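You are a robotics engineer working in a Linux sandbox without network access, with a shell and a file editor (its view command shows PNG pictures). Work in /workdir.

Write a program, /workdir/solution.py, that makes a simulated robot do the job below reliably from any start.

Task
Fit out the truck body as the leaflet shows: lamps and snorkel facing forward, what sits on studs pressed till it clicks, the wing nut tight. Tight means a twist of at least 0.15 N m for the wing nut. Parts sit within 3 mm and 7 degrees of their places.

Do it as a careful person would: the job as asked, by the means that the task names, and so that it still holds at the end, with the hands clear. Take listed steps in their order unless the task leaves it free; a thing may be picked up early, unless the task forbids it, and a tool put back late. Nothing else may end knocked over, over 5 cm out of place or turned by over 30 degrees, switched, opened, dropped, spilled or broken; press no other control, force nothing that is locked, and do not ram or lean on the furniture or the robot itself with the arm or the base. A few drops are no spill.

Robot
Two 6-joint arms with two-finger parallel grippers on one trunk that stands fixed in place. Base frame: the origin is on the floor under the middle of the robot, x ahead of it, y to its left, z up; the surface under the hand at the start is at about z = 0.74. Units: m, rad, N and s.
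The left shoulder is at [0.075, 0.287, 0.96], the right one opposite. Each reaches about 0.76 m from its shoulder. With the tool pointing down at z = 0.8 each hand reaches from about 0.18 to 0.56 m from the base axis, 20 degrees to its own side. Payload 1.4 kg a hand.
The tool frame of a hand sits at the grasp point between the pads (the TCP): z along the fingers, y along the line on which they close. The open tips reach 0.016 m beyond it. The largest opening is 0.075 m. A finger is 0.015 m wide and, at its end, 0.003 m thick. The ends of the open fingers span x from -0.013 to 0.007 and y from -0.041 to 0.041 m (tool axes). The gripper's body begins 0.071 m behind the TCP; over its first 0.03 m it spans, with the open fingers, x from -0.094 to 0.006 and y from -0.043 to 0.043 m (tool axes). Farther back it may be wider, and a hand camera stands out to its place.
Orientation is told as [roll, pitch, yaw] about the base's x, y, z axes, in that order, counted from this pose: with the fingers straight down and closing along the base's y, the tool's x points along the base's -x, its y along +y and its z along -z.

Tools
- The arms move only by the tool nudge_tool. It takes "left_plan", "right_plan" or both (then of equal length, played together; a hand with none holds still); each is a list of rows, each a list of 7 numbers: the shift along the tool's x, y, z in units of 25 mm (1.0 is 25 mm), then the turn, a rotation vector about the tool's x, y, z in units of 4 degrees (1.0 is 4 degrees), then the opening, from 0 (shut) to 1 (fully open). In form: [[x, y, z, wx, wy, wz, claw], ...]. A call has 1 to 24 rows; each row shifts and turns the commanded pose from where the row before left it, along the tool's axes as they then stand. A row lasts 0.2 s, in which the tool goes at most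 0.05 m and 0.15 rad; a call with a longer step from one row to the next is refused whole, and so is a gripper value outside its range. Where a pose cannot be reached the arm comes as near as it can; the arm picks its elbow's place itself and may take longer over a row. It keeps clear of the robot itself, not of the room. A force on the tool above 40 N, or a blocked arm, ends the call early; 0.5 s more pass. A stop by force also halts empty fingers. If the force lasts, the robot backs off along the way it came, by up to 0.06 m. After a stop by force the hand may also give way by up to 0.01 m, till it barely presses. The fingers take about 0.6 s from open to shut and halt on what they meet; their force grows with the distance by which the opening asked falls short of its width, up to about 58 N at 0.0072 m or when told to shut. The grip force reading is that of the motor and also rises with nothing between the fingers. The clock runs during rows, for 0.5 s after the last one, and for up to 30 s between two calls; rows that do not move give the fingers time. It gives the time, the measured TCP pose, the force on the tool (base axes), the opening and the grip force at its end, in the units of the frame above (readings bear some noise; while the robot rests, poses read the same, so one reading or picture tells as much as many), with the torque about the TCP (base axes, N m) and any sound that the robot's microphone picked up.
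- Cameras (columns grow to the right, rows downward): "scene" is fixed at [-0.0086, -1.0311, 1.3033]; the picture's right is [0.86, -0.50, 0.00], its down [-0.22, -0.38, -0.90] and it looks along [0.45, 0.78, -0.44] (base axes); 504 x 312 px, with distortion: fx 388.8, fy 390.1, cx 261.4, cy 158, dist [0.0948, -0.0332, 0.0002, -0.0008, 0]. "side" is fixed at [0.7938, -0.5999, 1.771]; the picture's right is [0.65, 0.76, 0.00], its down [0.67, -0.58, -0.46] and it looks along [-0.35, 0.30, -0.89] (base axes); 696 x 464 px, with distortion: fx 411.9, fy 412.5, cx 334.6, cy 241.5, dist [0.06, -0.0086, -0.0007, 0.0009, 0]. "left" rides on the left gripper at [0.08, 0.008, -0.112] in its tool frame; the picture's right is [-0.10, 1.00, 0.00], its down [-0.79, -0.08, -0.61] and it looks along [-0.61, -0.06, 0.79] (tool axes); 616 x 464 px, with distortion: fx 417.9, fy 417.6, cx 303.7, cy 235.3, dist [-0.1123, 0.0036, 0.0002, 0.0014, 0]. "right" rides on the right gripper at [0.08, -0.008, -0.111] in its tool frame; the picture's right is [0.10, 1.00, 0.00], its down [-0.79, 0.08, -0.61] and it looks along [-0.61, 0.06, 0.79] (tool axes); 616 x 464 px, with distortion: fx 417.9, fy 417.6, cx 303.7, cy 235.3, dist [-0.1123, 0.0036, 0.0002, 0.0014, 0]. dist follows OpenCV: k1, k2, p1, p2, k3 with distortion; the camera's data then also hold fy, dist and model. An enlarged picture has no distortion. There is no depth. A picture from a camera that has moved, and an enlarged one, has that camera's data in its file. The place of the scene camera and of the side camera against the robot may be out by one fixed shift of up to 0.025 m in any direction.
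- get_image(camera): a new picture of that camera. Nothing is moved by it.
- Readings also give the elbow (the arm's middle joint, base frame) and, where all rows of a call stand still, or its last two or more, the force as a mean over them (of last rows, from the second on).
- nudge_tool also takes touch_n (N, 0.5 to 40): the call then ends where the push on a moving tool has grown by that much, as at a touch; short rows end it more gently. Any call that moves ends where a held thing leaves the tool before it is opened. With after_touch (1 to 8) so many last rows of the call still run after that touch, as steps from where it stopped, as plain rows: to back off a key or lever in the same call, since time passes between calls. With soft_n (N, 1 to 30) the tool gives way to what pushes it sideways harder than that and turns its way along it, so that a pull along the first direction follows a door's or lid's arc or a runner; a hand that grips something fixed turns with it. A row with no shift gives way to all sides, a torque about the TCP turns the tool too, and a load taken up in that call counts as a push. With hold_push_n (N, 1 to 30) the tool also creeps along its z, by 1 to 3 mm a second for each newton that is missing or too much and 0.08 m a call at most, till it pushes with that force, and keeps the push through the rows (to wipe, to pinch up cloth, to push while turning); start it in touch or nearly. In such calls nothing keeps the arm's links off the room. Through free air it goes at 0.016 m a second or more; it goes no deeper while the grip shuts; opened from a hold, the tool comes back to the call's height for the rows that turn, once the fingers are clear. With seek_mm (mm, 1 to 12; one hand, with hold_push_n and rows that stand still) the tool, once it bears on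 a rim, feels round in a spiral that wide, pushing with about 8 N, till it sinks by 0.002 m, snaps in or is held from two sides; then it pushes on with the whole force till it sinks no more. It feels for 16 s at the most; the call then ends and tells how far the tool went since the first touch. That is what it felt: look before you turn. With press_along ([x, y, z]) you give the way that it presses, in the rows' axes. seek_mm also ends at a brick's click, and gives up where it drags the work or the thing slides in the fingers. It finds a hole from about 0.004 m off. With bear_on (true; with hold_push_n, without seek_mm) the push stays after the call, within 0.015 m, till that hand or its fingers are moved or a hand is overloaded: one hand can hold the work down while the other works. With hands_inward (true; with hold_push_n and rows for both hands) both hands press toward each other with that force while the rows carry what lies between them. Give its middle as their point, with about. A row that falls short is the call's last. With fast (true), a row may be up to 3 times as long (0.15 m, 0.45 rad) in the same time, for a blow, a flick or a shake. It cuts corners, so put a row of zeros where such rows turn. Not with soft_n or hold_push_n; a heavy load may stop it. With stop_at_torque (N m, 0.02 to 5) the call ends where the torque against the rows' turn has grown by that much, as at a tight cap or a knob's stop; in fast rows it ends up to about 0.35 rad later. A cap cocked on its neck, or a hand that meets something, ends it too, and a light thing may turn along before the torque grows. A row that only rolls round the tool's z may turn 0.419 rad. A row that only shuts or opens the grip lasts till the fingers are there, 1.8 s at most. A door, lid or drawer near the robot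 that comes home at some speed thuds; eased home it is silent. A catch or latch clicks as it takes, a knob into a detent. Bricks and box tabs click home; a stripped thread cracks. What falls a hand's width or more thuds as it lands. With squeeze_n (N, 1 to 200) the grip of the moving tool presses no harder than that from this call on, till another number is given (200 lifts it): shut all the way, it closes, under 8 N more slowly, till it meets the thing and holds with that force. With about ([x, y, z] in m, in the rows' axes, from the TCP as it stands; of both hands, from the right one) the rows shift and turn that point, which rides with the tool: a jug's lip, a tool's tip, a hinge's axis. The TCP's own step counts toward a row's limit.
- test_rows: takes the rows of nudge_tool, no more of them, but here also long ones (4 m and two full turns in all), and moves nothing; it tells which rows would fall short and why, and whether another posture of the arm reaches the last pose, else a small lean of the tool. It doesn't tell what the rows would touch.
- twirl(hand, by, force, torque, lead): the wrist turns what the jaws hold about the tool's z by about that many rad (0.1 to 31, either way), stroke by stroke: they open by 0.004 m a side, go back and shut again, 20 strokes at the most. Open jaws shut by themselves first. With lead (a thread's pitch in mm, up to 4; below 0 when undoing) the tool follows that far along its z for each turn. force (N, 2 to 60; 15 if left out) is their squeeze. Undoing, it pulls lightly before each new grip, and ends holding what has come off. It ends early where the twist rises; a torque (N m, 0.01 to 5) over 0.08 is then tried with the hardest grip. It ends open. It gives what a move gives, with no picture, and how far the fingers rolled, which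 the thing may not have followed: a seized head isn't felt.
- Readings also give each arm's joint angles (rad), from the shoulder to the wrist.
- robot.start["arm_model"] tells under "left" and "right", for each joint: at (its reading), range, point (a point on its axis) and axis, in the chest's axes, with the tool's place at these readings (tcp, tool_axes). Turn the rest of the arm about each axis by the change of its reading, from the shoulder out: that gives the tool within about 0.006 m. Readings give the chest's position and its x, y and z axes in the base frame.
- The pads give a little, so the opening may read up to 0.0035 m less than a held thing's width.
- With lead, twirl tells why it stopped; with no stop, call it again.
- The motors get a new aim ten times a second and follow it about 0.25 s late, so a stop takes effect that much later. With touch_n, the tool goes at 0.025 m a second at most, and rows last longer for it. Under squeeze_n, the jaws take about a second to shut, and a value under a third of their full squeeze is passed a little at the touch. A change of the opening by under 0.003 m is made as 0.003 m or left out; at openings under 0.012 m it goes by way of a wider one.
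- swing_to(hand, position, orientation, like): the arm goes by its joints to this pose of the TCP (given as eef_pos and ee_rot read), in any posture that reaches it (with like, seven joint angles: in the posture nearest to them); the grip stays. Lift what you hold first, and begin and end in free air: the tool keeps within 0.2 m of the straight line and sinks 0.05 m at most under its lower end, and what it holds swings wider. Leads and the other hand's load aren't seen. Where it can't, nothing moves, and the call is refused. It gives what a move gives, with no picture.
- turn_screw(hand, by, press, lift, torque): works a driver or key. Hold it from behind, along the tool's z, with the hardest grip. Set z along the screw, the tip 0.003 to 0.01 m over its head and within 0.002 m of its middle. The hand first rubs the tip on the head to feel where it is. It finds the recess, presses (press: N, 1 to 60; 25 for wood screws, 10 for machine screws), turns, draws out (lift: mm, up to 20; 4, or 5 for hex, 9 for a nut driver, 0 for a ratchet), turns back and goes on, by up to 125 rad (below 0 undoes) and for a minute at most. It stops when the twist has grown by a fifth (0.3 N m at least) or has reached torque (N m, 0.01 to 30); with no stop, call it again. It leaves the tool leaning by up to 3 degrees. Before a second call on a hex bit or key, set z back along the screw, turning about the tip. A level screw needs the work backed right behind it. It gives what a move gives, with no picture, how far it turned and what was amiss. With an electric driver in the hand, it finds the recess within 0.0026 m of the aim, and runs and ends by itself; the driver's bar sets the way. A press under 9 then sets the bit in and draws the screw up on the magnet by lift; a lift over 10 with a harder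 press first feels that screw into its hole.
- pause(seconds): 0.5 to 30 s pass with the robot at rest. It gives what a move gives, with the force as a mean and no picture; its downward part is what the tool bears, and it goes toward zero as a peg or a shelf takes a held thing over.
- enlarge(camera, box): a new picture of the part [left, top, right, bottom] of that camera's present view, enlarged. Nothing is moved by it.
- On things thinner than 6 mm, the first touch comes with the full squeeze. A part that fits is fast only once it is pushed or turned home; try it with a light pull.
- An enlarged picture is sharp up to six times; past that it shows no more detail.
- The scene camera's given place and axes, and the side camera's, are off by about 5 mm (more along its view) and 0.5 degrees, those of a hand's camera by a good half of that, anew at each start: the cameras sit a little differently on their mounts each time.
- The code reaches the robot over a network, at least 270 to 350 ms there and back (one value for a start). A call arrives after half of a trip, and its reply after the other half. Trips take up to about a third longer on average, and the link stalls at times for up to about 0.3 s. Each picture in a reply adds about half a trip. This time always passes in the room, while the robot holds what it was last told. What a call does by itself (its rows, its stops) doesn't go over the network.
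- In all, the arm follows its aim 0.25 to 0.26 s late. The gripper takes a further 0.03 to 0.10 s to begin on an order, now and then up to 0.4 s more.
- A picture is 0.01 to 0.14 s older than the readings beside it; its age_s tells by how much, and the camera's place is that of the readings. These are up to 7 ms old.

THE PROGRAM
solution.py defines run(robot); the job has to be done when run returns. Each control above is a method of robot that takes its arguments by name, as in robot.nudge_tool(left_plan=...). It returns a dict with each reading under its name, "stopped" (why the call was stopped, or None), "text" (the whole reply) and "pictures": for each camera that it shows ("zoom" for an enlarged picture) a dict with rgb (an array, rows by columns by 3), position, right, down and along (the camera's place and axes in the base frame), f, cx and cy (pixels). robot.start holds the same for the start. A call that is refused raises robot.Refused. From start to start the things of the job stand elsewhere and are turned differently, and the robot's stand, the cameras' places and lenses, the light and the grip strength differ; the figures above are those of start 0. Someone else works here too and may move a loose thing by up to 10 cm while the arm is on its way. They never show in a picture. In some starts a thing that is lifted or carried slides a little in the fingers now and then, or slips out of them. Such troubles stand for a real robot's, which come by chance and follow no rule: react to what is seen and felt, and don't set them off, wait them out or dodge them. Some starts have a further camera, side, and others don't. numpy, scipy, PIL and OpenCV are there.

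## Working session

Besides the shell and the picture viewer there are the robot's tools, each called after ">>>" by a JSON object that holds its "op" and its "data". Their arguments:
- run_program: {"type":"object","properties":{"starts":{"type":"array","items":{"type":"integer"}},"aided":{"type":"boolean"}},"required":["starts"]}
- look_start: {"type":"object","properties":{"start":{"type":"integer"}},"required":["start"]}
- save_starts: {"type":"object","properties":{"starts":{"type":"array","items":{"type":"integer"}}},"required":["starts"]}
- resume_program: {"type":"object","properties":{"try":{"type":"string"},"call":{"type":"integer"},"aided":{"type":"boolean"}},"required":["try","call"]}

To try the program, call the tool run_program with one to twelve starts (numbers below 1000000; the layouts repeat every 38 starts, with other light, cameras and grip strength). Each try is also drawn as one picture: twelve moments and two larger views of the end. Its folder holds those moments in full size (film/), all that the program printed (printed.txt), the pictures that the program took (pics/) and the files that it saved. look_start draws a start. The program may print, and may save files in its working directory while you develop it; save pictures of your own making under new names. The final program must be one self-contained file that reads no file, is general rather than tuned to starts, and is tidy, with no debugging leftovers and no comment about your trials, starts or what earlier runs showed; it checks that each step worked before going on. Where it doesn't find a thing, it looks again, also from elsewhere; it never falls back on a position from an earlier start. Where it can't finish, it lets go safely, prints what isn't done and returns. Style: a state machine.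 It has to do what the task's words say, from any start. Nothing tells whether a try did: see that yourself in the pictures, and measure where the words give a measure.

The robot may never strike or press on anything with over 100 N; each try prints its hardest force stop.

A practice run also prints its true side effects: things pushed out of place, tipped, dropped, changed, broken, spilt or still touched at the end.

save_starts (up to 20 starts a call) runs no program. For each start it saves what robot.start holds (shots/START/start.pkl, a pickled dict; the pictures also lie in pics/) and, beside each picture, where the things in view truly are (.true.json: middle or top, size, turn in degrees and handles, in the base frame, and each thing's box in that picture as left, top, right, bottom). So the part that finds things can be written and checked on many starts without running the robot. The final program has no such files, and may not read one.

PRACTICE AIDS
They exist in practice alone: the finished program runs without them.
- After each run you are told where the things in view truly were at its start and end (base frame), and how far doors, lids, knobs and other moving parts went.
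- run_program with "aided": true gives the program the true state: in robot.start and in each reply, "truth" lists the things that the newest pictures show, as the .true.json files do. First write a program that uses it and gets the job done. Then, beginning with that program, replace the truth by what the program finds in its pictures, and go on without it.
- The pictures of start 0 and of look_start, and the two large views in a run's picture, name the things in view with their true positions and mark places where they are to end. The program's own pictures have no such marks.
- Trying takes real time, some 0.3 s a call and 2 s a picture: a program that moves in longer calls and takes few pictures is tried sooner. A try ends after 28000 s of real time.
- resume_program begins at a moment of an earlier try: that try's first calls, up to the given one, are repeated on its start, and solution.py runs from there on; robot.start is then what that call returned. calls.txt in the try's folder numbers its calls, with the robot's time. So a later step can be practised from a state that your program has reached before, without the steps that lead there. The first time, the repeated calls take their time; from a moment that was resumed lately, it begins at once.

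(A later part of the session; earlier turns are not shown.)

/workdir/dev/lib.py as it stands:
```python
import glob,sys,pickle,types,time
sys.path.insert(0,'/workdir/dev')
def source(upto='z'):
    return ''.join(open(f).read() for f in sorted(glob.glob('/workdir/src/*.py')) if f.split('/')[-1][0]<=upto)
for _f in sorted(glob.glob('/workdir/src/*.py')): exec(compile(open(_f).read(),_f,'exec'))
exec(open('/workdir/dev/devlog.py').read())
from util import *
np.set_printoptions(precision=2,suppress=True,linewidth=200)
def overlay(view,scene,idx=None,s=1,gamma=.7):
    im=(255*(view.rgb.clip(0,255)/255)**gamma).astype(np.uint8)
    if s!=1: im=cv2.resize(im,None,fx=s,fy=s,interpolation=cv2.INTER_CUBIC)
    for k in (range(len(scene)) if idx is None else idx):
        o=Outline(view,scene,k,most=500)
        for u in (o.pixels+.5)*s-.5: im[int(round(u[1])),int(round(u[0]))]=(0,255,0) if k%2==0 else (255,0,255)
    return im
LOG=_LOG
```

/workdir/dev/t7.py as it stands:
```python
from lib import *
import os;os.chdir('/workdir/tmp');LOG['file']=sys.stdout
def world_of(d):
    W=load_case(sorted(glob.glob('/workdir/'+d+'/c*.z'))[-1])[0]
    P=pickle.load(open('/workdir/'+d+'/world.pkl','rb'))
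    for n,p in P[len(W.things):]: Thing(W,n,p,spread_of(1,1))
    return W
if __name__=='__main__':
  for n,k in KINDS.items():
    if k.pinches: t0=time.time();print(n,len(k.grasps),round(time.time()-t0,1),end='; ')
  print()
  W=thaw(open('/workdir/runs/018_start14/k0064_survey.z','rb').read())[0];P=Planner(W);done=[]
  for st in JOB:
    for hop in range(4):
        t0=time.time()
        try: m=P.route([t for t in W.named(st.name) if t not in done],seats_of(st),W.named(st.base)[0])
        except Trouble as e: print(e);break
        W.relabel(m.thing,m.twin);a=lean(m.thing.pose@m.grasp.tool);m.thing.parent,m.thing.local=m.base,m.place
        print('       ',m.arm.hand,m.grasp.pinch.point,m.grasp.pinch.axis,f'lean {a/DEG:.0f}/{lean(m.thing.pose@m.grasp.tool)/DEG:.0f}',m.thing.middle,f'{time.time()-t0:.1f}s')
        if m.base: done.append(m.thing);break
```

```bash
cd /workdir; cat src/g_motion.py src/d_arm.py
```

```text
# ---------------------------------------------------------------- moving the soft arms

LEVERS = np.array([0.45, 0.45, 0.4, 0.24, 0.17, 0.08])  # about how far each joint is from the fingertips
SCATTER = spread_of(0.55, 0.1)  # of what the tool makes of a command
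SHY_BALLS = np.vstack([hand_balls(0.05)[:-len(PALM_BALLS):5] + (0, 0, 0, 0.008), PALM_BALLS[:-4] + (0, 0, 0, 0.022),
                       PALM_BALLS[-4:] + (0, 0, 0, 0.004)])
SUBSETS = np.array(list(itertools.product((0, 1), repeat=6)))[1:]


class Trouble(Exception):
    """A step did not go as planned."""


class Astray(Trouble):
    def __init__(self, thing):
        super().__init__(f'the {thing.name} is not where it was')
        self.thing = thing


def yardstick(tool, points, weights=np.eye(3), tilt=0.012):
    """Rows that turn a small step of the tool into the weighted lengths by which it misses at some points."""
    rotation = tool[:3, :3]
    rows = [weights @ np.c_[rotation, -skew(point - tool[:3, 3]) @ rotation] / np.sqrt(len(points)) for point in points]
    return np.vstack(rows + [np.c_[np.zeros((3, 3)), tilt * rotation]])


def shyness(tools):
    """How much further than it insists the robot is from its own body, at some tool poses as read."""
    return clearance(placed(tools, SHY_BALLS), [STAND], 0)


def eased(rows):
    """Shares of a way that starts and ends gently, for a way that would take so many rows at an even pace."""
    count = 2 + int(1.3 * rows)
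    return (1 - np.cos(np.pi * np.arange(1, count + 1) / count))[:, None] / 2


def wound(tool, point, angle):
    """A pose turned clockwise about the upright line through a point."""
    return poses(turns(2, -angle), point) @ shift(-point) @ tool


class Driver:
    """Carries out motions, keeping the world up to date."""

    def __init__(self, robot, world):
        self.robot, self.world, self.reply, self.clicks = robot, world, robot.start, 0
        self.random = np.random.default_rng(0)

    def call(self, control, **arguments):
        try:
            self.reply = getattr(self.robot, control)(**arguments)
        except self.robot.Refused as refusal:
            raise Trouble(f'{control} was refused: {refusal}')
        self.world.note(self.reply)
        self.clicks += sum(line.count('snap') + line.count('click') for line in self.reply['text'].splitlines() if line.startswith('heard'))
        trace(self, control, arguments)  # dev
        return self.reply

    def picture(self, camera, around=None, radius=0.0):
        """A view from a camera, enlarged about a point if one is given; None if that point is not in its picture."""
        if around is None:
            view = camera.view(self.robot.get_image(camera=camera.name)['pictures'][camera.name])
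        else:
            point = carry(inv(camera.pose), around)
            centre = camera.pixels(point)
            if point[2] < 0.03 or (centre < 0).any() or (centre > camera.size).any():
                return None
            half = camera.size / 2 * np.clip(2 * radius * camera.lens['f'] / point[2] / camera.size[1], 1 / 6, 1)
            centre = centre.clip(half, camera.size - half)
            box = [float(value) for value in (*(centre - half), *(centre + half))]
            view = camera.view(self.robot.enlarge(camera=camera.name, box=box)['pictures']['zoom'])
        self.world.expose(view)
        return view

    def anchor(self, arm):
        """Gives the arm a known aim again. Only in free air."""
        if arm.adrift:
            arm.aim, arm.adrift = arm.q + arm.leads(arm.q, 0), False
            tool = forward(arm.hand, arm.aim)
            self.call('swing_to', hand=arm.hand, position=tool[:3, 3].tolist(), like=list(self.reply[arm.hand + '_joint angles']),
                      orientation=Rotation.from_matrix(tool[:3, :3] @ DOWN).as_euler('xyz').tolist())

    def play(self, arm, aims, **options):
        """Sends the joints' aims as rows, one for every 0.2 s. False if the arm was stopped on the way."""
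        rows = []
        for aim in aims:
            whole = step_of(inv(forward(arm.hand, arm.aim)) @ forward(arm.hand, aim))
            between = forward(arm.hand, np.linspace(arm.aim, aim, 2 + int(max(norm(whole[:3]) / 0.04, norm(whole[3:]) / 0.12))))
            rows += [np.r_[step_of(inv(a) @ b) / np.repeat((0.025, 4 * DEG), 3), arm.opening / OPEN] for a, b in zip(between, between[1:])]
            arm.aim = aim
        for first in range(0, len(rows), 24):
            if self.call('nudge_tool', **{arm.hand + '_plan': np.array(rows[first:first + 24]).tolist()}, **options)['stopped']:
                arm.aim, arm.adrift = arm.q, True
                return False
        return True

    def bear(self, arm, aims):
        if not self.play(arm, aims):
            raise Trouble(f'the {arm.hand} arm was stopped')

    def grip(self, arm, opening):
        if min(opening, OPEN) != arm.opening:
            arm.opening = min(opening, OPEN)
            self.play(arm, [arm.aim] * (2 + int(abs(opening - arm.width) / 0.025)))

    def move(self, arm, postures, free=True):
        """Goes through closely spaced postures, and ends with an aim at which the joints are at ease."""
        (aims, ways), end = arm.aims(postures), postures[-1]
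        self.bear(arm, aims + [aims[-1], aims[-1], end + arm.leads(end, 0)])
        if free and gap(arm.read, forward(arm.hand, end))[0] > 0.012:
            log('  adrift', (end - arm.q) / MM)  # dev
            arm.adrift = True
        elif free:
            arm.learn(end, ways)

    def wind(self, arm, tool, point, angle, push=0.0, **options):
        """Winds the tool on from a pose about a point, pushing down there. False if it is stopped."""
        postures = arm.posture(wound(tool, point, angle * eased(abs(angle) / 0.15)[:, 0]))[0]
        points, axes, _ = chain(arm.hand, postures)
        aims = np.array(arm.aims(postures)[0]) - push * np.cross(axes, point - points)[..., 2] / STIFFNESS
        return self.play(arm, [*aims, aims[-1]], **options)

    def follow(self, arm, postures, pace=0.025):
        """Goes through postures, halting at each."""
        path = [arm.q]
        for q in postures:
            step = q - path[-1]
            path += list(path[-1] + eased(np.abs(step * np.maximum(LEVERS, 0.2)).max() / pace) * step * (np.abs(step) > 0.002))
        self.move(arm, path[1:])

    def glide(self, arm, *tools, pace=0.012, free=True):
        """Takes the tool along straight lines through some poses."""
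        path, at = [arm.q], arm.pose
        for tool in tools:
            step = np.r_[tool[:3, 3] - at[:3, 3], vector_of(tool[:3, :3] @ at[:3, :3].T)]
            postures, margins = arm.posture(displaced(at, eased(max(norm(step[:3]), 0.2 * norm(step[3:])) / pace) * step))
            if margins[-1] < -0.03 and free:
                raise Trouble(f'the {arm.hand} arm cannot reach that far')
            postures = postures[:max(1, (margins > (-0.03 if free else min(slack(arm.q), 0) - 0.01)).sum())]
            postures = postures.clip(LOWEST, highest(postures))
            path += list(np.where(np.abs(postures - path[-1]).max(0) > 0.002, postures, path[-1]))
            at = tool
        self.move(arm, path[1:], free)

    def trim(self, arm, goal, rows):
        """One small step toward a tool pose, by only those joints that are worth their scatter."""
        wanted, steering = rows @ step_of(inv(arm.pose) @ goal), jacobian(arm.hand, arm.q)
        slopes = rows @ steering
        used, scatter = slopes * SUBSETS[:, None], np.linalg.solve(steering, np.sqrt(SCATTER))
        normal = np.swapaxes(used, 1, 2) @ used + np.diag((0.07 * norm(slopes, axis=0)) ** 2 + 1e-9)
        steps = np.linalg.solve(normal, (wanted @ used)[..., None])[..., 0]
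        strays = 0.7 * ((used @ scatter) ** 2).sum((1, 2)) + 0.3 * ((used * norm(scatter, axis=1)) ** 2).sum((1, 2))
        step, before = steps[(((steps @ slopes.T - wanted) ** 2).sum(1) + 0.3 * strays).argmin()], arm.q
        self.move(arm, [arm.q + step])
        log('    trim', norm(wanted) / MM, (step / MM).round(), ((arm.q - before) / MM).round())  # dev

    def settle(self, arm, goal, rows, within, tries=8):
        """Trims till the tool is near enough to a pose by a yardstick, and tells how near it is."""
        for attempt in range(tries + 1):
            miss = norm(rows @ step_of(inv(arm.pose) @ goal))
            if miss < within * (1 + attempt / tries) or attempt == tries:
                log('  settled', attempt, miss / MM)  # dev
                if miss > within + 5 * MM:
                    arm.adrift = True
                    raise Trouble(f'the {arm.hand} arm does not get where it should')
                return miss
            self.trim(arm, goal, rows)

    def offsets(self, arm, force, point, torque=np.zeros(3)):
        """How far the joints' aims must lead for the tool to put a force and a torque on something at a point."""
        tool = arm.pose
        wrench = np.r_[force @ tool[:3, :3], (torque + np.cross(point - tool[:3, 3], force)) @ tool[:3, :3]]
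        return jacobian(arm.hand, arm.q).T @ wrench / STIFFNESS

    # -------- ways through free air

    def bulk(self, arm):
        """Balls in the tool's axes for the hand and for what it carries."""
        carried = [placed(inv(arm.pose) @ thing.pose, thing.solid.balls) for thing in self.world.things if thing.rides_on(arm)]
        return np.vstack([hand_balls(max(arm.width, arm.opening))] + carried)

    def other(self, arm):
        return next(one for one in self.world.arms.values() if one is not arm)

    def elbow_room(self, arm, postures, balls):
        """The clearance from the other arm in each of a stack of postures."""
        mine = np.concatenate([placed(arm.tool(postures), balls[::5]), link_balls(arm.hand, postures)], 1)
        theirs = self.other(arm).balls()[::-2]
        apart = cdist(mine[..., :3].reshape(-1, 3), theirs[:, :3]) - theirs[:, 3]
        return (apart.min(1).reshape(mine.shape[:2]) - mine[..., 3]).min(1) - 0.03

    def room(self, arm, postures, balls, obstacles, others=True):
        """The clearance of the tool's balls and of the arm's links in each of a stack of postures."""
        least = np.min([clearance(placed(arm.tool(postures), balls), obstacles), clearance(link_balls(arm.hand, postures), obstacles[:-1]),
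                        shyness(forward(arm.hand, postures)) + 0.012], 0)
        return np.minimum(least, self.elbow_room(arm, postures, balls)) if others else least

    def waypoints(self, arm, ends):
        """Postures over and behind two postures, between them, and high over the table."""
        tools, random = forward(arm.hand, ends), self.random
        escapes = np.vstack([shift(up * Z) @ tools @ shift(-back * Z) for up in (0, 0.025, 0.06, 0.11, 0.17) for back in (0, 0.03, 0.07) if up or back])
        tools = np.repeat(tools, 40, 0)
        inward = (SHOULDERS[arm.hand] - tools[:, :3, 3]) * (1, 1, 0)
        tools[:, :3, 3] += random.uniform(0.02, 0.28, (80, 1)) * Z + random.uniform(-0.15, 0.5, (80, 1)) * inward + random.normal(0, 0.02, (80, 3))
        mixed = ends[0] + random.uniform(0, 1, (60, 1)) * (ends[1] - ends[0]) + random.normal((0, -0.35, -0.1, 0, 0, 0), 0.3, (60, 6))
        high = [(end[0], *bends, *(end[4:] + share * ((np.pi / 2, 0) - end[4:])))
                for end in ends for share in (0, 0.7) for bends in ((-0.2, 1.9, 1.1), (0.2, 1.4, 1.1), (-0.4, 1.9, 0.6))]
        postures = np.vstack([backward(arm.hand, np.vstack([escapes, tools]))[0], mixed, high]).clip(LOWEST + 0.04)
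        return postures.clip(None, highest(postures) - 0.04)

    def route(self, arm, goal, margin):
        """Postures that lead to a goal posture through free air, or None."""
        def cramped(postures):
            needed = np.minimum(tight, 0.7 * tight) - 0.001 + 6 * margin * cdist(postures * LEVERS, ends * LEVERS)
            return self.room(arm, postures, balls, obstacles) < needed.min(1).clip(None, margin)
        balls, obstacles, ends = self.bulk(arm), self.world.obstacles(arm), np.array([arm.q, goal])
        tight, nodes = self.room(arm, ends, balls, obstacles), self.waypoints(arm, ends)
        nodes = np.vstack([ends, nodes[~cramped(nodes)]])
        spans = cdist(nodes * LEVERS, nodes * LEVERS)
        lengths, checked = spans + 0.06, set()
        for _ in range(100):
            before = dijkstra(lengths, indices=0, return_predecessors=True)[1]
            if before[1] < 0:
                return None
            way = [1]
            while way[0]:
                way.insert(0, before[way[0]])
            fresh = [pair for pair in zip(way, way[1:]) if pair not in checked]
            if not fresh:
                return nodes[way[1:]]
            a, b = fresh[0]
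            checked.add((a, b))
            postures = np.linspace(nodes[a], nodes[b], 8 + int(spans[a, b] / 0.012))
            for away in cdist(postures[cramped(postures)][::10] * LEVERS, nodes * LEVERS):  # legs that pass close by may be blocked too
                lengths += 0.1 * np.exp(-((away + away[:, None]) ** 2 - spans ** 2) / 0.25 ** 2) * np.outer(away > 0.04, away > 0.04)
                lengths[a, b] = lengths[b, a] = np.inf
        return None

    def parking(self, arm):
        return np.array([np.sign(SHOULDERS[arm.hand][1]) * 0.9, -0.2, 1.6, 1.2, np.pi / 2, 0])

    def park(self, arm):
        if norm(arm.q - self.parking(arm)) > 0.2:
            self.travel(arm, self.parking(arm))

    def travel(self, arm, goal):
        """Takes an arm to a posture, with the other one out of its way, the slower the narrower the way is."""
        other = self.other(arm)
        way = self.route(arm, goal, 0.022) if self.elbow_room(arm, goal[None], self.bulk(arm))[0] > 0.035 else None
        if way is None and norm(other.q - self.parking(other)) > 0.2:
            with contextlib.suppress(Trouble):
                self.thread(other, self.parking(other))
        self.thread(arm, goal, way)
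        if arm.adrift:
            self.thread(arm, goal)

    def thread(self, arm, goal, way=None):
        for margin, pace in ((0.022, 0.03 if arm.held is None else 0.022), (0.011, 0.015), (0.005, 0.01)):
            way = self.route(arm, goal, margin) if way is None else way
            if way is not None:
                self.anchor(arm)
                return self.follow(arm, way, pace)
        raise Trouble(f'no free way for the {arm.hand} arm')


# ---------------------------------------------------------------- the arms (all functions take stacks of postures or poses)

HANDS = ('left', 'right')
SHOULDERS = {'left': np.array([0.06, 0.3, 0.96]), 'right': np.array([0.06, -0.3, 0.96])}
OFFSET, UPPER_ARM, FOREARM, BEND, WRIST = 0.02, 0.264, 0.25224, 0.2402, 0.074
TOOL = np.array([0.0442, 0, 0.166])
DOWN = np.diag([-1.0, 1, -1])
LOWEST = np.array([-1.9, -1.536, 0.5, -1.536, 0.035, -2.059])
HIGHEST = np.array([1.9, 2.059, 3.054, 1.536, 3.107, 2.059])
STIFFNESS = np.array([80.0, 80, 80, 10, 10, 10])
LONGEST_LEAD = 0.097  # an arm that trails its command by more counts as blocked
OPEN = 0.075


def turns(axis, angles):
    matrices = np.zeros(np.shape(angles) + (3, 3))
    a, b = (axis + 1) % 3, (axis + 2) % 3
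    matrices[..., axis, axis] = 1
    matrices[..., a, a] = matrices[..., b, b] = np.cos(angles)
    matrices[..., b, a], matrices[..., a, b] = np.sin(angles), -np.sin(angles)
    return matrices


def poses(rotations, positions):
    matrices = np.zeros(np.broadcast_shapes(np.shape(rotations)[:-2], np.shape(positions)[:-1]) + (4, 4))
    matrices[..., :3, :3], matrices[..., :3, 3], matrices[..., 3, 3] = rotations, positions, 1
    return matrices


def chain(hand, q):
    """A point on each joint's axis, the axes, and the tool's pose."""
    base = turns(2, q[..., 0])
    links = [base @ turns(1, angle) for angle in (q[..., 1], q[..., 1] + q[..., 2] - BEND, q[..., 1:4].sum(-1))]
    points = [SHOULDERS[hand] + OFFSET * base[..., 0]]
    for link, length in zip(links, (UPPER_ARM, FOREARM, WRIST)):
        points.append(points[-1] + length * link[..., 2])
    tool = links[2] @ turns(0, q[..., 4] - np.pi / 2) @ turns(2, q[..., 5])
    points = [points[0] - OFFSET * base[..., 0]] + points + points[-1:]
    axes = [base[..., 2], base[..., 1], base[..., 1], base[..., 1], links[2][..., 0], tool[..., 2]]
    return np.stack(points, -2), np.stack(axes, -2), poses(tool, points[-1] + tool @ TOOL)


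def forward(hand, q):
    return chain(hand, np.asarray(q, float))[2]


def jacobian(hand, q):
    """The tool's step in its own axes for a turn of each joint."""
    points, axes, tool = chain(hand, q)
    return np.hstack([np.cross(axes, tool[:3, 3] - points) @ tool[:3, :3], axes @ tool[:3, :3]]).T


def backward(hand, tool):
    """The posture for a tool pose, and how far its joints are from their limits (below 0: out of reach)."""
    wrist = tool[..., :3, 3] - tool[..., :3, :3] @ TOOL - SHOULDERS[hand]
    swivel = np.arctan2(wrist[..., 1], wrist[..., 0])
    local = turns(2, -swivel) @ tool[..., :3, :3]
    sway = np.arccos(local[..., 1, 2].clip(-1, 1))
    pitch = (np.arctan2(local[..., 0, 2], local[..., 2, 2]) + 1) % (2 * np.pi) - 1
    roll = np.arctan2(local[..., 1, 0], local[..., 1, 1])
    out = np.hypot(wrist[..., 0], wrist[..., 1]) - OFFSET - WRIST * np.sin(pitch)
    up = wrist[..., 2] - WRIST * np.cos(pitch)
    cosine = (out ** 2 + up ** 2 - UPPER_ARM ** 2 - FOREARM ** 2) / (2 * UPPER_ARM * FOREARM)
    elbow = np.arccos(cosine.clip(-1, 1))
    lean = np.arctan2(out, up) - np.arctan2(FOREARM * np.sin(elbow), UPPER_ARM + FOREARM * np.cos(elbow))
    q = np.stack([swivel, lean, elbow + BEND, pitch - lean - elbow - BEND, sway, roll], -1)
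    return q, slack(q)


def highest(q):
    """The joints' upper limits in a posture: the straighter the elbow is, the less far does the wrist bend."""
    return HIGHEST + np.minimum(1.16 + 0.37 * q[..., 2:3] - HIGHEST[3], 0) * np.eye(6)[3]


def slack(q):
    return np.minimum(q - LOWEST, highest(q) - q).min(-1)


def read_pose(reply, hand):
    return pose(Rotation.from_euler('xyz', reply[hand + '_ee_rot']).as_matrix() @ DOWN, reply[hand + '_eef_pos'])


def read_posture(reply, hand):
    """The joints' coarse readings (the left arm counts three the other way round), refined by the pose that is read."""
    q = np.delete(reply[hand + '_joint angles'], 2)
    q = q if hand == 'right' else q * (-1, 1, 1, 1, -1, -1) + (0, 0, 0, 0, np.pi, 0)
    weights = np.repeat((7, 1), 3)
    slopes, miss = weights[:, None] * jacobian(hand, q), weights * step_of(inv(forward(hand, q)) @ read_pose(reply, hand))
    return q + np.linalg.solve(slopes.T @ slopes + np.eye(6), slopes.T @ miss)


# ---------------------------------------------------------------- keeping clear

def finger_rib(z):
    """How far back the finger on the tool's +y side reaches at a height, and how thick it is in front and there (mm)."""
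    return [np.interp(z, (-60, 16), ends) for ends in ((-94, -6.2), (26, 2.9), (18, 2.4))]


def finger_balls():
    """Points on its edges and its outer face."""
    points = []
    for z in (16, 12, 8, 3, -2, -8, -15, -23, -31, -40, -50, -60, -74):
        back, thick, thin = finger_rib(z)
        points += [(5.8, 0, z, 0), (back, 0, z, 0), *np.linspace((5.8, thick, z, 0), (back, thin, z, 0), 2 + int((5.8 - back) / 19))]
    return MM * np.array(points)


FINGER_BALLS = finger_balls()
FINGER_FACE = MM * np.float32([(x, 0, z, 0) for z in range(15, -61, -3) for x in np.arange(7, finger_rib(z)[0] - 3, -3)])
PALM_BALLS = MM * np.array([(x, y, -82, 13) for x in (-83, -64, -44, -24, -5) for y in (-36, -12, 12, 36)] +
                           [(-44, 0, z, 32) for z in (-110, -135, -165)] + [(-85, y, -108, 22) for y in (-14, 14)] +
                           [(87, 0, -121, 24), (58, 0, -131, 14), (34, 0, -128, 14), (10, 0, -120, 16)])


def hand_balls(opening):
    fingers = FINGER_BALLS + (0, opening / 2, 0, 0)
    return np.vstack([fingers, fingers * (1, -1, 1, 1), PALM_BALLS])


def sweeps(tools, openings, sway=0.025):
    """Balls for the space that hands need to get to some poses, with their fingers open so wide and swaying about their tips."""
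    balls = np.array([hand_balls(0), hand_balls(1)])
    tips, rim = balls[0, :, 2] > 0.01, (balls[0, :, 3] > 0.02) | (balls[0, :, 3] > 0) & (np.abs(balls[0, :, 1]) > 0.03)
    balls[..., 3] += sway * np.hypot(balls[..., 0], balls[..., 2] - 0.016)
    trail = [balls[:, which] - (0, 0, back * MM, 0) for which, backs in ((tips, (6, 12, 20, 30, 40)), (rim, (14, 28, 40))) for back in backs]
    shut, wide = np.float32(np.hstack([balls] + trail))
    return placed(tools, shut + np.float32(np.minimum(openings, OPEN))[:, None, None] * (wide - shut))


def link_balls(hand, q):
    """Balls along the arm from the middle of the upper arm to the wrist."""
    points, axes, _ = chain(hand, q)
    spots = [points[..., k, :] + share * (points[..., k + 1, :] - points[..., k, :])
             for k, shares in ((1, (0.6, 0.8, 1)), (2, (0.2, 0.4, 0.6, 0.8, 1)), (3, (0.5, 1))) for share in shares]
    spots = np.stack(spots + [points[..., 4, :] - 0.035 * axes[..., 4, :]], -2)
    return np.concatenate([spots, np.full(spots.shape[:-1] + (1,), 0.042)], -1)


def placed(tools, balls):
    """Sets of balls that ride on poses."""
    turn = np.swapaxes(tools, -1, -2).astype(balls.dtype)
    offset = turn[..., 3:, :].copy()
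    turn[..., 3, :3] = offset[..., 3] = 0
    return balls @ turn + offset


class Solid(Shape):
    """A shape with a table of distances from its surface, and with points that stand for that surface."""

    def __init__(self, pieces):
        super().__init__(pieces)
        self.step = step = float(np.clip(self.radius / 100, 0.7 * MM, 2 * MM if len(pieces) > 9 else 6 * MM))
        self.origin, self.half = self.corners.min(0) - 5 * step, self.corners.max(0) - self.middle
        size = np.ceil((self.corners.max(0) - self.origin) / step).astype(int) + 6
        near = np.full(size, np.inf, np.float32)
        for hull in self.hulls:
            low, high = (((end - self.origin) / step).astype(int) for end in (hull.corners.min(0), hull.corners.max(0)))
            cell = tuple(slice(a - 3, b + 5) for a, b in zip(low, high))
            x, y, z = (self.origin[k] + step * index.astype(np.float32) for k, index in enumerate(np.ogrid[cell]))
            near[cell] = np.minimum(near[cell], functools.reduce(np.maximum, (a * x + b * y + d + c * z for a, b, c, d in hull.planes)))
        far = step * ndimage.distance_transform_edt(near > step / 2)
        self.field = np.where(far > 2 * step, far, np.minimum(near, far + step / 2)).astype(np.float32)
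        cloud = np.vstack([self.corners, self.origin + step * np.argwhere(np.abs(near) < step / 2)[::7]])
        cloud = cloud[self.gaps(np.c_[cloud, np.zeros(len(cloud))].T, np.eye(4)) > -step]
        chosen, spread = [], norm(cloud - self.middle, axis=1)
        for _ in range(int(np.clip(self.radius / MM * 1.5, 50, 300))):
            chosen.append(cloud[spread.argmax()])
            spread = np.minimum(spread, norm(cloud - chosen[-1], axis=1))
        self.balls = np.c_[chosen, np.zeros(len(chosen))]

    def gaps(self, balls, place):
        """How far some balls, one in each column, are from the solid at a pose."""
        into = np.float32(place[:3, :3].T / self.step)
        index = into @ balls[:3] - np.float32(into @ place[:3, 3] + self.origin / self.step)[:, None]
        inside = np.minimum(np.maximum(index, 0), np.float32(self.field.shape)[:, None] - 1)
        beyond, value = self.step * np.sqrt(((index - inside) ** 2).sum(0)), self.field[tuple((inside + 0.5).astype(np.intp))]
        close = np.flatnonzero(np.abs(np.maximum(value, beyond) - balls[3]) < 3 * self.step)
        value[close] = ndimage.map_coordinates(self.field, inside[:, close], order=1)
        return np.where(beyond > 0, np.hypot(value, beyond), value) - balls[3]


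def clearance(balls, obstacles, floor=TABLE_Z, enough=0.04):
    """For each set of balls, its least distance from the table and from a list of (solid, pose)."""
    x, y, z, radii = flat = np.ascontiguousarray(balls.reshape(-1, 4).T, np.float32)
    bottoms, places = z - radii, np.array([place for _, place in obstacles]).reshape(-1, 4, 4)
    boxes = np.array([(solid.middle, solid.half) for solid, _ in obstacles]).reshape(-1, 2, 3)
    middles = (places[:, :3, :3] * boxes[:, :1]).sum(2) + places[:, :3, 3]
    halves = (np.abs(places[:, :3, :3]) * boxes[:, 1:]).sum(2) + enough
    low, high = flat.min(1, initial=9), flat.max(1, initial=-9)
    least = np.minimum(bottoms - floor, enough)
    for k in np.flatnonzero(((middles + halves > low[:3] - high[3]) & (middles - halves < high[:3] + high[3])).all(1)):
        middle, half = middles[k].tolist(), halves[k].tolist()
        near = np.flatnonzero((bottoms < middle[2] + half[2]) & (np.abs(y - middle[1]) - radii < half[1]))
        near = near[np.abs(x[near] - middle[0]) - radii[near] < half[0]]
        if len(near):
            least[near] = np.minimum(least[near], obstacles[k][0].gaps(flat[:, near], places[k]))
    return least.reshape(balls.shape[:-1]).min(-1).astype(float)
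```

```bash
cd /workdir; sed -n '1500,1845p' runs/055_start44/log.txt | cut -c1-190 | grep -vE "look|trim" | head -120
```

```text
1610.5    see left rack  0.92 119.72 1.22 [-0.28 0.29 -0.10 0.11 0.14 0.07]
1610.5    see left board  0.83 142.84 0.48 [0.12 -0.06 -0.37 -0.09 -0.05 0.13]
1610.5    see left board  0.83 107.44 0.31 [-0.11 -0.20 -0.35 0.13 0.08 0.04]
1610.5    see left case  0.74 286.95 1.87 [-0.13 -0.24 0.01 -0.17 -0.08 0.11]
1610.5    see left lamp  0.64 10.38 0.08 [-0.04 0.10 0.05 0.01 -0.14 0.26]
1610.5    see left lamp  0.68 15.57 0.17 [-0.06 0.19 0.27 0.01 -0.54 -0.01]
1610.5    see left lamp  0.68 8.01 0.07 [0.09 -0.01 -0.05 -0.24 -0.02 0.15]
1610.5    -> v272_1610_left.jpg
1610.5   hover 0.80 [0.54 -0.61 8.06 0.38 -0.09 -0.35] [0.19 0.36 0.57 0.31 0.30 0.28]
1614.0   landed [0.89 -0.79 5.08 0.70 -0.31 -0.29] F [-2.80 0.30 2.30]
1615.6    feel 2.31 0.30 drag 1.05 urge 14.00 sunk 0.66
1617.3    feel -2.30 1.08 drag 1.22 urge 14.06 sunk 3.36
1619.3   !! nudge_tool None ['heard: snap']
1619.3   press 24.00 F [-2 2.60 22.40] clicks 1
1622.1 ENTERED case 0
1627.2    see left rack wide 0.91 113.77 0.19 [-0.10 0.13 0.40 -0.04 0.02 -0.07]
1627.2    see left case wide 0.75 306.53 1.76 [0.56 -0.55 0.33 -1.67 0.96 -0.03]
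1627.2    -> v273_1627_left.jpg
1627.2 LEFT case True True [0.11 0.62 0.88 0.29 0.24 -0.62] TRUE [10.6, 0.1, -1.1] c [0.393, 0.134, 0.915] yaw 83.0 tilt 0 z [0.901, 0.929]
1627.2 == keep 790 8  wall 1150 cpu 198 span [-0.15 -0.53 0.39 0.75]
1627.2 PLAN snorkel direct inf best 5.98 further 1.73 take 0.03 final 0.15 211
1627.2 TAKE snorkel left (0, 0, 22) [1 0 0] lean 47.78 q [-1.18 1.36 0.66 0.40 1.12 -0.52]
1648.0    grid left 0.83 1293.62 15.50
1648.0    see left leaflet  0.50 173.37 29.36 [3.19 1.11 2.67 0.08 0.02 0.06]
1648.0    see left bull bar  0.74 189.75 12.43 [0.39 -0.04 -0.10 0.44 0.66 -0.02]
1648.0    see left snorkel  0.73 178.51 2.35 [0.11 0.62 0.65 0.22 0.04 0.30]
1648.0    see left fuel can  0.79 172.39 4.63 [0.48 0.00 0.25 -0.46 -0.23 -0.64]
1648.0    see left winch  0.73 162.71 4.58 [-0.48 2.71 0.23 -0.52 1.08 -0.01]
1648.0    -> v274_1648_left.jpg
1648.0    see left snorkel  0.74 173.75 0.96 [-0.04 0.49 1.00 -0.00 0.01 0.04]
1648.0    -> v275_1648_left.jpg
1651.8    see left snorkel wide 0.72 178.23 7.01 [0.94 1.75 2.78 0.83 0.09 -0.22]
1651.8    -> v276_1651_left.jpg
1657.3   settled 3 2.12
1660.0    see left snorkel wide 0.63 167.27 3.37 [1.65 0.71 0.51 -0.16 0.06 0.26]
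1660.0    -> v277_1660_left.jpg
1662.5   adrift [-3.02 -2.30 57.67 -25.97 -2.85 3.15]
1669.0   settled 5 10.81
1669.0 TROUBLE fetch the left arm does not get where it should
1672.9 == keep 810 8  wall 1171 cpu 201 span [-0.15 -0.53 0.39 0.75]
1672.9 BERTH [0.38 0.15] [0.38 0.15] []
1672.9 PLAN snorkel direct inf best 7.41 further 1.75 take 0.03 final 0.15 211
1672.9 TAKE snorkel left (0, 0, 22) [1 0 0] lean 47.98 q [-1.18 1.35 0.67 0.39 1.12 -0.52]
1687.4    grid left 0.80 1108.54 12.82
1687.4    see left leaflet  0.53 167.11 25.24 [3.32 0.76 2.71 0.11 0.02 0.00]
1687.4    see left bull bar  0.74 183.30 8.04 [0.39 -0.21 -0.06 0.33 0.45 0.01]
1687.4    see left snorkel  0.75 176.16 1.02 [0.03 0.42 0.71 -0.01 0.01 0.15]
1687.4    see left fuel can  0.80 171.55 1.96 [0.23 0.02 0.15 -0.37 -0.15 -0.46]
1687.4    see left winch  0.72 225.16 3.16 [0.17 -2.42 -0.70 -0.42 1.12 -0.33]
1687.4    -> v278_1687_left.jpg
1687.4    see left snorkel  0.73 176.05 1.74 [-0.11 0.56 1.32 -0.17 -0.03 0.03]
1687.4    -> v279_1687_left.jpg
1691.1    see left snorkel wide 0.72 168.06 9.09 [1.05 0.11 3.59 -1.03 0.02 0.06]
1691.1    -> v280_1691_left.jpg
1694.9   settled 2 1.78
1697.5    see left snorkel wide 0.68 163.36 2.43 [0.08 1.40 0.53 -0.18 0.04 0.23]
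1697.5    -> v281_1697_left.jpg
1704.8   settled 4 1.02
1706.4   shut 10.10 of 11.40 54.00 [0.46 0.09 0.93 -0.40 -1.02 -0.27]
1708.7    see left snorkel wide 0.76 121.70 5.70 [-1.04 0.47 3.28 -0.87 0.54 0.52]
1708.7    -> v282_1708_left.jpg
1708.7   in hand [-0.04 0.56 -2.04 0.50 1.85 -0.30] [0.41 0.55 0.99 0.58 0.54 0.81]
1708.7 PUT snorkel [0.38 0.53 0.74] lean 43.15
1727.6    grid left 0.86 1132.91 3.26
1727.6    see left truck  0.70 40.25 0.77 [-0.25 0.10 0.26 -0.01 -0.00 -0.01]
1727.6    see left pallet  0.87 241.61 0.68 [-0.16 0.07 0.46 -0.26 -0.28 0.04]
1727.6    see left cooler  0.79 270.44 1.76 [-0.40 0.36 -0.94 0.40 -0.12 0.01]
1727.6    see left water can  0.79 177.27 2.22 [-0.30 -0.44 0.13 -0.28 -0.03 0.15]
1727.6    see left nut  0.71 62.51 0.91 [1.76 -0.15 -0.14 0.80 -1.06 -0.45]
1727.6    -> v283_1727_left.jpg
1727.6    see left snorkel  0.78 110.15 21.26 [0.40 0.98 -2.58 0.85 0.26 -0.58]
1727.6    -> v284_1727_left.jpg
1732.0   settled 0 0.89
1734.2   landed -0.17 [-0.64 1.98 0.01 0.56 0.56 0.27]
1739.6    see left snorkel wide 0.87 168.54 3.66 [0.47 2.00 3.44 -0.44 0.05 -0.05]
1739.6    -> v285_1739_left.jpg
1739.6 == keep 840 8  wall 1206 cpu 208 span [-0.15 -0.53 0.39 0.75]
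1739.6 PLAN snorkel direct 0.24 best 0.24 further 0.00 take 0.08 final 0.15 1
1739.6 TAKE snorkel left (0, 0, 22) [0.00 1 0] lean 0.31 q [0.67 0.88 1.40 0.85 1.57 -0.40]
1755.5    grid left 0.89 1344.31 0.72
1755.5    see left pallet  0.89 325.78 0.90 [-0.98 0.01 1.05 -0.08 -0.15 0.03]
1755.5    see left snorkel wide 0.85 198.87 1.89 [-1.04 -0.01 1.23 0.37 -0.07 0.66]
1755.5    see left cooler  0.82 160.02 0.84 [0.74 -0.01 0.39 0.17 -0.43 0.10]
1755.5    see left extinguisher  0.69 10.77 0.99 [5.33 -5.30 -9.01 -0.01 -0.70 -3.28]
1755.5    see left nut  0.83 79.12 1.22 [0.02 0.20 -0.06 -0.02 -0.32 0.64]
1755.5    -> v286_1755_left.jpg
1755.5    see left snorkel  0.83 200.79 1.02 [-0.63 0.26 1.24 0.31 -0.05 -0.10]
1755.5    -> v287_1755_left.jpg
1759.4    see left snorkel wide 0.84 200.61 2.60 [-1.29 -0.01 1.36 0.08 -0.38 -0.06]
1759.4    -> v288_1759_left.jpg
1761.6   settled 1 0.50
1764.2    see left snorkel wide 0.84 204.81 2.21 [-0.48 0.25 1.33 -0.05 -0.61 -0.23]
1764.2    -> v289_1764_left.jpg
1773.0   settled 5 1.56
1774.6   shut 10.50 of 11.40 53.20 [-0.41 1.40 -0.21 0.17 0.34 -0.10]
1776.8    see left snorkel wide 0.82 85.94 2.02 [0.09 0.64 0.19 0.09 0.31 -0.15]
1776.8    -> v290_1776_left.jpg
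1776.8   in hand [0.07 0.44 0.18 -0.12 -0.03 0.23] [0.53 0.29 0.74 0.47 0.67 0.76]
1776.8 FIT snorkel left lean 0.20 q [-0.03 0.67 1.40 1.07 1.57 -1.54]
1785.1    grid left 0.91 1229.10 3.50
1785.1    see left truck  0.80 153.45 4.44 [-1.20 -0.45 0.44 0.08 0.14 0.23]
1785.1    see left rack  0.86 73.16 2.31 [0.18 -0.10 0.67 -0.13 -0.15 -0.17]
1785.1    see left snorkel  0.85 67.01 2.64 [0.44 -0.22 0.43 0.10 0.06 -0.03]
1785.1    see left lamp  0.41 3.35 0.33 [-1.00 -2.51 4.03 0.83 1.31 -0.63]
1785.1    see left lamp  0.84 66.30 2.51 [-0.06 -0.65 1.43 -0.53 0.51 0.10]
1785.1    see left lamp  0.87 61.85 0.55 [-0.48 -0.09 0.96 -0.29 0.44 0.25]
1785.1    see left tyre  0.77 467.60 3.30 [-0.37 -0.51 0.90 -0.22 -0.61 0.23]
1785.1    see left pallet  0.58 99.87 8.22 [0.74 1.57 -1.82 -0.56 0.10 -0.17]
1785.1    see left water can  0.83 142.81 2.17 [-0.27 -0.12 0.40 0.06 0.07 -0.27]
1785.1    see left nut  0.68 109.29 6.95 [-4.46 -5.35 1.40 -0.92 -0.58 -2.42]
1785.1    -> v291_1785_left.jpg
1785.1    see left snorkel  0.86 66.70 0.83 [0.04 -0.14 0.26 -0.03 -0.15 0.01]
1785.1    -> v292_1785_left.jpg
1785.1   hover 14.20 [0.05 2.79 47.98 0.37 -0.10 -0.21] [0.46 0.25 0.68 0.31 0.47 0.52]
1790.1    see left rack wide 0.87 66.38 1.41 [0.05 0.32 -1.09 -0.57 -0.45 -0.45]
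1790.1    see left truck wide 0.87 31.36 0.21 [-0.20 0.16 -0.24 0.03 0.03 0.02]
1790.1    see left snorkel  0.82 60.19 2.08 [-0.04 0.22 -0.22 0.06 -0.08 0.21]
1790.1    see left lamp wide 0.86 96.38 1.12 [-0.99 0.06 0.73 -0.41 -0.16 0.25]
1790.1    -> v293_1790_left.jpg
1790.1   hover 0.49 [0.25 -0.47 7.54 0.37 0.03 0.29] [0.62 0.38 0.89 0.30 0.44 0.48]
```

```bash
cd /workdir; sed -n '1620,1850p' runs/055_start44/log.txt | cut -c1-190 | grep -vE "look|trim|see |grid|->" | head -70; cat dev/sh.py; cat tmp/t7.py
```

```text
1785.1   hover 14.20 [0.05 2.79 47.98 0.37 -0.10 -0.21] [0.46 0.25 0.68 0.31 0.47 0.52]
1790.1   hover 0.49 [0.25 -0.47 7.54 0.37 0.03 0.29] [0.62 0.38 0.89 0.30 0.44 0.48]
1793.5   landed [0.31 0.64 2.39 0.98 -0.05 0.27] F [-2.20 0.30 3.70]
1795.6   !! nudge_tool None ['heard: snap']
1795.6   press 24.00 F [-2.10 0.80 25] clicks 1
1798.5 ENTERED snorkel 0
1803.8 LEFT snorkel True True [-0.34 -0.47 2.85 -0.19 -0.86 0.87] TRUE [10.4, 1.1, -0.5] c [0.485, 0.239, 0.864] yaw 84.0 tilt 0 z [0.828, 0.899]
1803.8 == keep 873 9  wall 1238 cpu 212 span [-0.15 -0.53 0.39 0.75]
1803.8 PLAN winch direct inf best 4.08 further 2.29 take 0.08 final 0.07 211
1803.8 TAKE winch right (0, 0, 18) [0 1 0] lean 24.66 q [-0.02 1.10 1.16 1.00 1.92 -1.07]
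1822.7   settled 1 1.51
1827.8   settled 1 0.92
1829.7   shut 45.20 of 46.00 53.80 [0.48 0.15 0.61 -0.29 -0.72 1.01]
1831.9   in hand [-0.90 0.26 -0.93 0.45 1.41 -0.79] [0.96 0.26 0.33 0.70 0.70 0.84]
1831.9 PUT winch [0.34 -0.14 0.74] lean 50.91
1847.0   settled 0 0.89
1849.3   landed -0.38 [-0.04 3.43 -0.08 0.97 -0.13 -0.25]
1854.3 == keep 897 9  wall 1266 cpu 216 span [-0.15 -0.53 0.39 0.75]
1854.3 PLAN winch direct 0.49 best 0.49 further 0.00 take 0.03 final 0.07 1
1854.3 TAKE winch left (0, 0, 18) [0 1 0] lean 15.27 q [-1.00 1.11 0.97 0.79 1.65 0.20]
1887.5   settled 1 1.43
1894.0   settled 2 0.81
1895.9   shut 44.90 of 46.00 53.90 [-0.48 -0.73 0.13 -0.51 -0.26 -0.15]
1898.1   in hand [0.38 -0.30 -0.71 1.51 -0.24 0.56] [0.84 0.34 0.67 0.86 1.45 0.90]
1898.1 FIT winch left lean 14.71 q [0.21 0.53 1.86 0.70 1.32 -1.29]
1910.1   !! nudge_tool stopped in row 23 (left hand): the held thing left the tool; the commanded pose is now the measured one ['heard: thud', 'stopped in row 23 (left hand): the held thing 
1910.1 TROUBLE fit the left arm was stopped
1910.1 scan left [0.32 0.14 1.64 1.13 1.58 -0.38] 32.76 100.81 ['winch']
1914.8 scan left [-0.19 0.45 1.04 1.13 1.64 -1.39] 17.90 72.97 ['winch']
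1919.6    case 47
1919.6   identify left ['winch'] [0.50 0.19 0.75] winch q 0.36 l 0.90 shown 0.40 room -8.67 [0.49 0.21 0.76]
1919.6 scan right [-0.22 -0.50 1.87 1.45 1.57 -0.40] 9.98 57.75 ['winch']
1926.8    case 48
1926.8   identify right ['winch'] [0.33 -0.09 0.75] winch q 0.36 l 1.03 shown 0.62 room -2.54 [0.32 -0.08 0.76]
1926.8 scan right [-0.15 -0.35 1.87 1.39 1.52 0.24] 6.67 49.27 ['winch']
1933.8    case 49
1933.8   identify right ['winch'] [0.23 -0.44 0.75] winch q 0.25 l 0.77 shown 0.72 room 40.00 [0.21 -0.45 0.75]
1933.8    case 50
1933.8   identify right ['winch'] [0.35 -0.09 0.75] winch q 0.35 l 1.11 shown 0.54 room -3.66 [0.35 -0.08 0.76]
1933.8    case 51
1933.8   identify right ['winch'] [0.45 -0.72 0.75] winch q 0.24 l 0.20 shown 1.00 room 40.00 [0.43 -0.72 0.75]
1933.8 scan left [-0.48 0.46 0.94 1.29 1.64 -1.22] 5.09 43.60 ['winch']
1943.4 scan left [0.50 0.11 1.66 1.26 1.55 1.60] 5.92 39.27 ['winch']
1952.2 scan right [-0.60 -0.47 1.82 1.30 1.44 0.72] 4.66 34.24 ['winch']
1957.7 scan left [-0.97 0.31 1.45 1.40 1.60 1.33] 2.90 30.27 ['winch']
1966.8    case 52
1966.8   identify left ['winch'] [0.25 -0.50 0.75] winch q 0.28 l -0.11 shown 1.00 room 40.00 [0.24 -0.47 0.76]
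1966.8 scan left [-0.38 0.36 1.18 1.23 1.54 1.50] 2.47 27.81 ['winch']
1973.9    case 53
1973.9   identify left ['winch'] [0.15 0.03 0.75] winch q 0.31 l -0.42 shown 1.00 room 28.49 [0.16 0.03 0.76]
1973.9 scan right [-0.78 -0.20 1.64 1.20 1.47 0.82] 2.48 25.70 ['winch']
1980.7 scan right [-0.34 -0.42 2.05 1.24 1.48 0.88] 1.72 23.60 ['winch']
1984.9    case 54
1984.9   identify right ['winch'] [0.23 -0.36 0.75] winch q 0.43 l 0.67 shown 1.00 room 40.00 [0.23 -0.36 0.75]
1984.9 scan left [0.03 0.28 1.20 1.45 1.55 1.63] 1.72 22.14 ['winch']
1990.9    case 55
1990.9   identify left ['winch'] [0.44 0.39 0.75] winch q 0.59 l 0.93 shown 0.50 room -5.42 [0.45 0.39 0.75]
1990.9    case 56
1990.9   identify left ['winch'] [0.51 0.36 0.75] winch q 0.40 l 0.98 shown 0.32 room -3.44 [0.50 0.33 0.76]
1990.9 == keep 954 9  wall 1353 cpu 243 span [-0.15 -0.55 0.44 0.75]
1990.9 BERTH [0.39 0.15] [0.39 0.15] []
1990.9 TROUBLE choose no winch was found
1990.9 scan left [0.15 0.26 1.49 1.29 1.56 1.01] 34.27 100.81 ['winch']
"""sh.py folder first last [cols] [w]: sheet of snaps"""
import sys,glob;sys.path.insert(0,'/workdir/dev')
from util import *
d=sys.argv[1];fs=sorted(glob.glob(d+'/v*.jpg'));num=lambda f:int(f.split('/')[-1][1:].split('_')[0])
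want=[]
for p in sys.argv[2].split(','):
    a,_,b=p.partition('-');want+=range(int(a),int(b or a)+1)
fs=[f for k in want for f in fs if num(f)==k]
sheet([cv2.imread(f)[...,::-1] for f in fs],'/workdir/tmp/a.png',int(sys.argv[3]) if sys.argv[3:] else 5,[f.split('/')[-1][1:-4] for f in fs],w=int(sys.argv[4]) if sys.argv[4:] else 380)
exec(open('/workdir/dev/lib.py').read())
import glob
run=sys.argv[1];T=pickle.load(open(f'/workdir/runs/{run}/trace.pkl','rb'))
for a in sys.argv[2:]:
    t0,t1=map(float,a.split('-'))
    for e in T:
        if t0<=e['t']<=t1:
            h=e['hand'];q,aim,_,F,w=e[h];o='left' if h=='right' else 'right'
            print(e['t'],e['control'][:5],h,'q',q,'aim-q',((aim-q)*1e3).round(),'F',F,'tcp',forward(h,q)[:3,3].round(3).tolist(),'shy',round(shyness(forward(h,aim)[None])[0]*1e3),'other',forward(o,e[o][0])[:3,3])
    print()
```

```bash
cd /workdir; python tmp/t7.py 055_start44 1895-1912; grep -n "winch" runs/055_start44/*.txt | grep -v log.txt | cut -c1-300 | head; ls runs/055_start44 | grep -v "^v\|^j\|^case" | head -20
```

```text
1895.9 nudge left q [-1.    1.1   0.97  0.79  1.65  0.19] aim-q [ 0. -1. -5.  3. -1.  5.] F [-1.22  1.92  0.07] tcp [0.34, -0.143, 0.773] shy 40 other [ 0.24 -0.52  1.09]
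1898.1 nudge left q [-1.    1.08  0.95  0.84  1.65  0.19] aim-q [ -0.  -4. -11.   6.   0.   2.] F [ 2.7 -4.  -0.6] tcp [0.339, -0.142, 0.79] shy 40 other [ 0.24 -0.52  1.09]
1904.6 nudge left q [-0.47  0.79  0.69  0.31  1.8  -0.28] aim-q [  687.  -350.  1086.   549.  -476. -1003.] F [ 9.  -3.9  3.1] tcp [0.63, -0.046, 1.134] shy 40 other [ 0.24 -0.52  1.09]
1910.1 nudge left q [ 0.12  0.41  1.39  0.69  1.53 -1.14] aim-q [  95.   31.  382.  174. -206. -148.] F [-0.5 -0.5  0.7] tcp [0.57, 0.328, 1.0] shy 40 other [ 0.24 -0.52  1.09]
1911.3 swing left q [ 0.12  0.41  1.39  0.69  1.53 -1.14] aim-q [ 1.  1. -7.  0. -3.  0.] F [-4.1 -0.1 -1.7] tcp [0.569, 0.327, 1.001] shy 40 other [ 0.24 -0.52  1.09]

c001_identify.z
c002_identify.z
c003_identify.z
c004_identify.z
c005_identify.z
c006_identify.z
c007_identify.z
c008_identify.z
c009_identify.z
c010_identify.z
c011_identify.z
c012_identify.z
c013_identify.z
c014_identify.z
c015_identify.z
c016_identify.z
c017_identify.z
c018_identify.z
c019_identify.z
c020_identify.z
```

```bash
cd /workdir; for f in runs/04[5-9]*/log.txt runs/05*/log.txt; do grep -H "left the tool" $f | cut -c1-110; done; ls runs | tail -50 | tr '\n' ' '
```

```text
runs/045_start7/log.txt: 628.2   !! nudge_tool stopped in row 4 (left hand): the held thing left the tool; the
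runs/046_start13/log.txt: 426.3   !! nudge_tool stopped in row 24 (right hand): the held thing left the tool; 
runs/046_start7/log.txt:1271.2   !! nudge_tool stopped in row 1 (right hand): the held thing left the tool; th
runs/050_start0/log.txt:2272.8   !! nudge_tool stopped in row 12 (left hand): the held thing left the tool; th
runs/050_start0/log.txt:2305.3   !! nudge_tool stopped in row 12 (left hand): the held thing left the tool; th
runs/050_start0/log.txt:2338.3   !! nudge_tool stopped in row 13 (left hand): the held thing left the tool; th
runs/050_start0/log.txt:2394.4   !! nudge_tool stopped in row 13 (left hand): the held thing left the tool; th
runs/050_start0/log.txt:2427.1   !! nudge_tool stopped in row 14 (left hand): the held thing left the tool; th
runs/050_start0/log.txt:2571.3   !! nudge_tool stopped in row 13 (left hand): the held thing left the tool; th
runs/050_start0/log.txt:2681.7   !! nudge_tool stopped in row 7 (left hand): the held thing left the tool; the
runs/050_start0/log.txt:2892.6   !! nudge_tool stopped in row 8 (left hand): the held thing left the tool; the
runs/051_start0/log.txt:2364.6   !! nudge_tool stopped in row 17 (left hand): the held thing left the tool; th
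runs/053_start0/log.txt:2337.6   !! nudge_tool stopped in row 20 (left hand): the held thing left the tool; th
runs/054_start8/log.txt:2593.3   !! nudge_tool stopped in row 6 (left hand): the held thing left the tool; the
runs/055_start44/log.txt:1910.1   !! nudge_tool stopped in row 23 (left hand): the held thing left the tool; t
runs/055_start48/log.txt:3998.3   !! nudge_tool stopped in row 22 (left hand): the held thing left the tool; t
runs/055_start53/log.txt: 848.3   !! nudge_tool stopped in row 9 (left hand): the held thing left the tool; th
runs/055_start53/log.txt:2081.8   !! nudge_tool stopped in row 6 (right hand): the held thing left the tool; t
runs/055_start53/log.txt:2197.2   !! nudge_tool stopped in row 8 (right hand): the held thing left the tool; t
runs/055_start53/log.txt:3186.7   !! nudge_tool stopped in row 3 (left hand): the held thing left the tool; th
runs/055_start55/log.txt: 844.1   !! nudge_tool stopped in row 13 (left hand): the held thing left the tool; t
runs/055_start55/log.txt:4142.4   !! nudge_tool stopped in row 5 (right hand): the held thing left the tool; t
030_start14 031_start14 032_start19 032_start2 033_start19 034_start19 035_start19 036_start19 037_start19 037_start2 038_start19 039_start19 040_start19 041_start19 042_start14 042_start19 042_start2 043_start19 043_start2 043_start36 044_start2 045_start0 045_start13 045_start21 045_start7 046_start0 046_start13 046_start21 046_start7 047_start0 048_start0 049_start0 050_start0 051_start0 052_start0 053_start0 054_start15 054_start22 054_start3 054_start30 054_start4 054_start8 055_start42 055_start44 055_start48 055_start53 055_start55 055_start56 055_start58 055_start60 
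```

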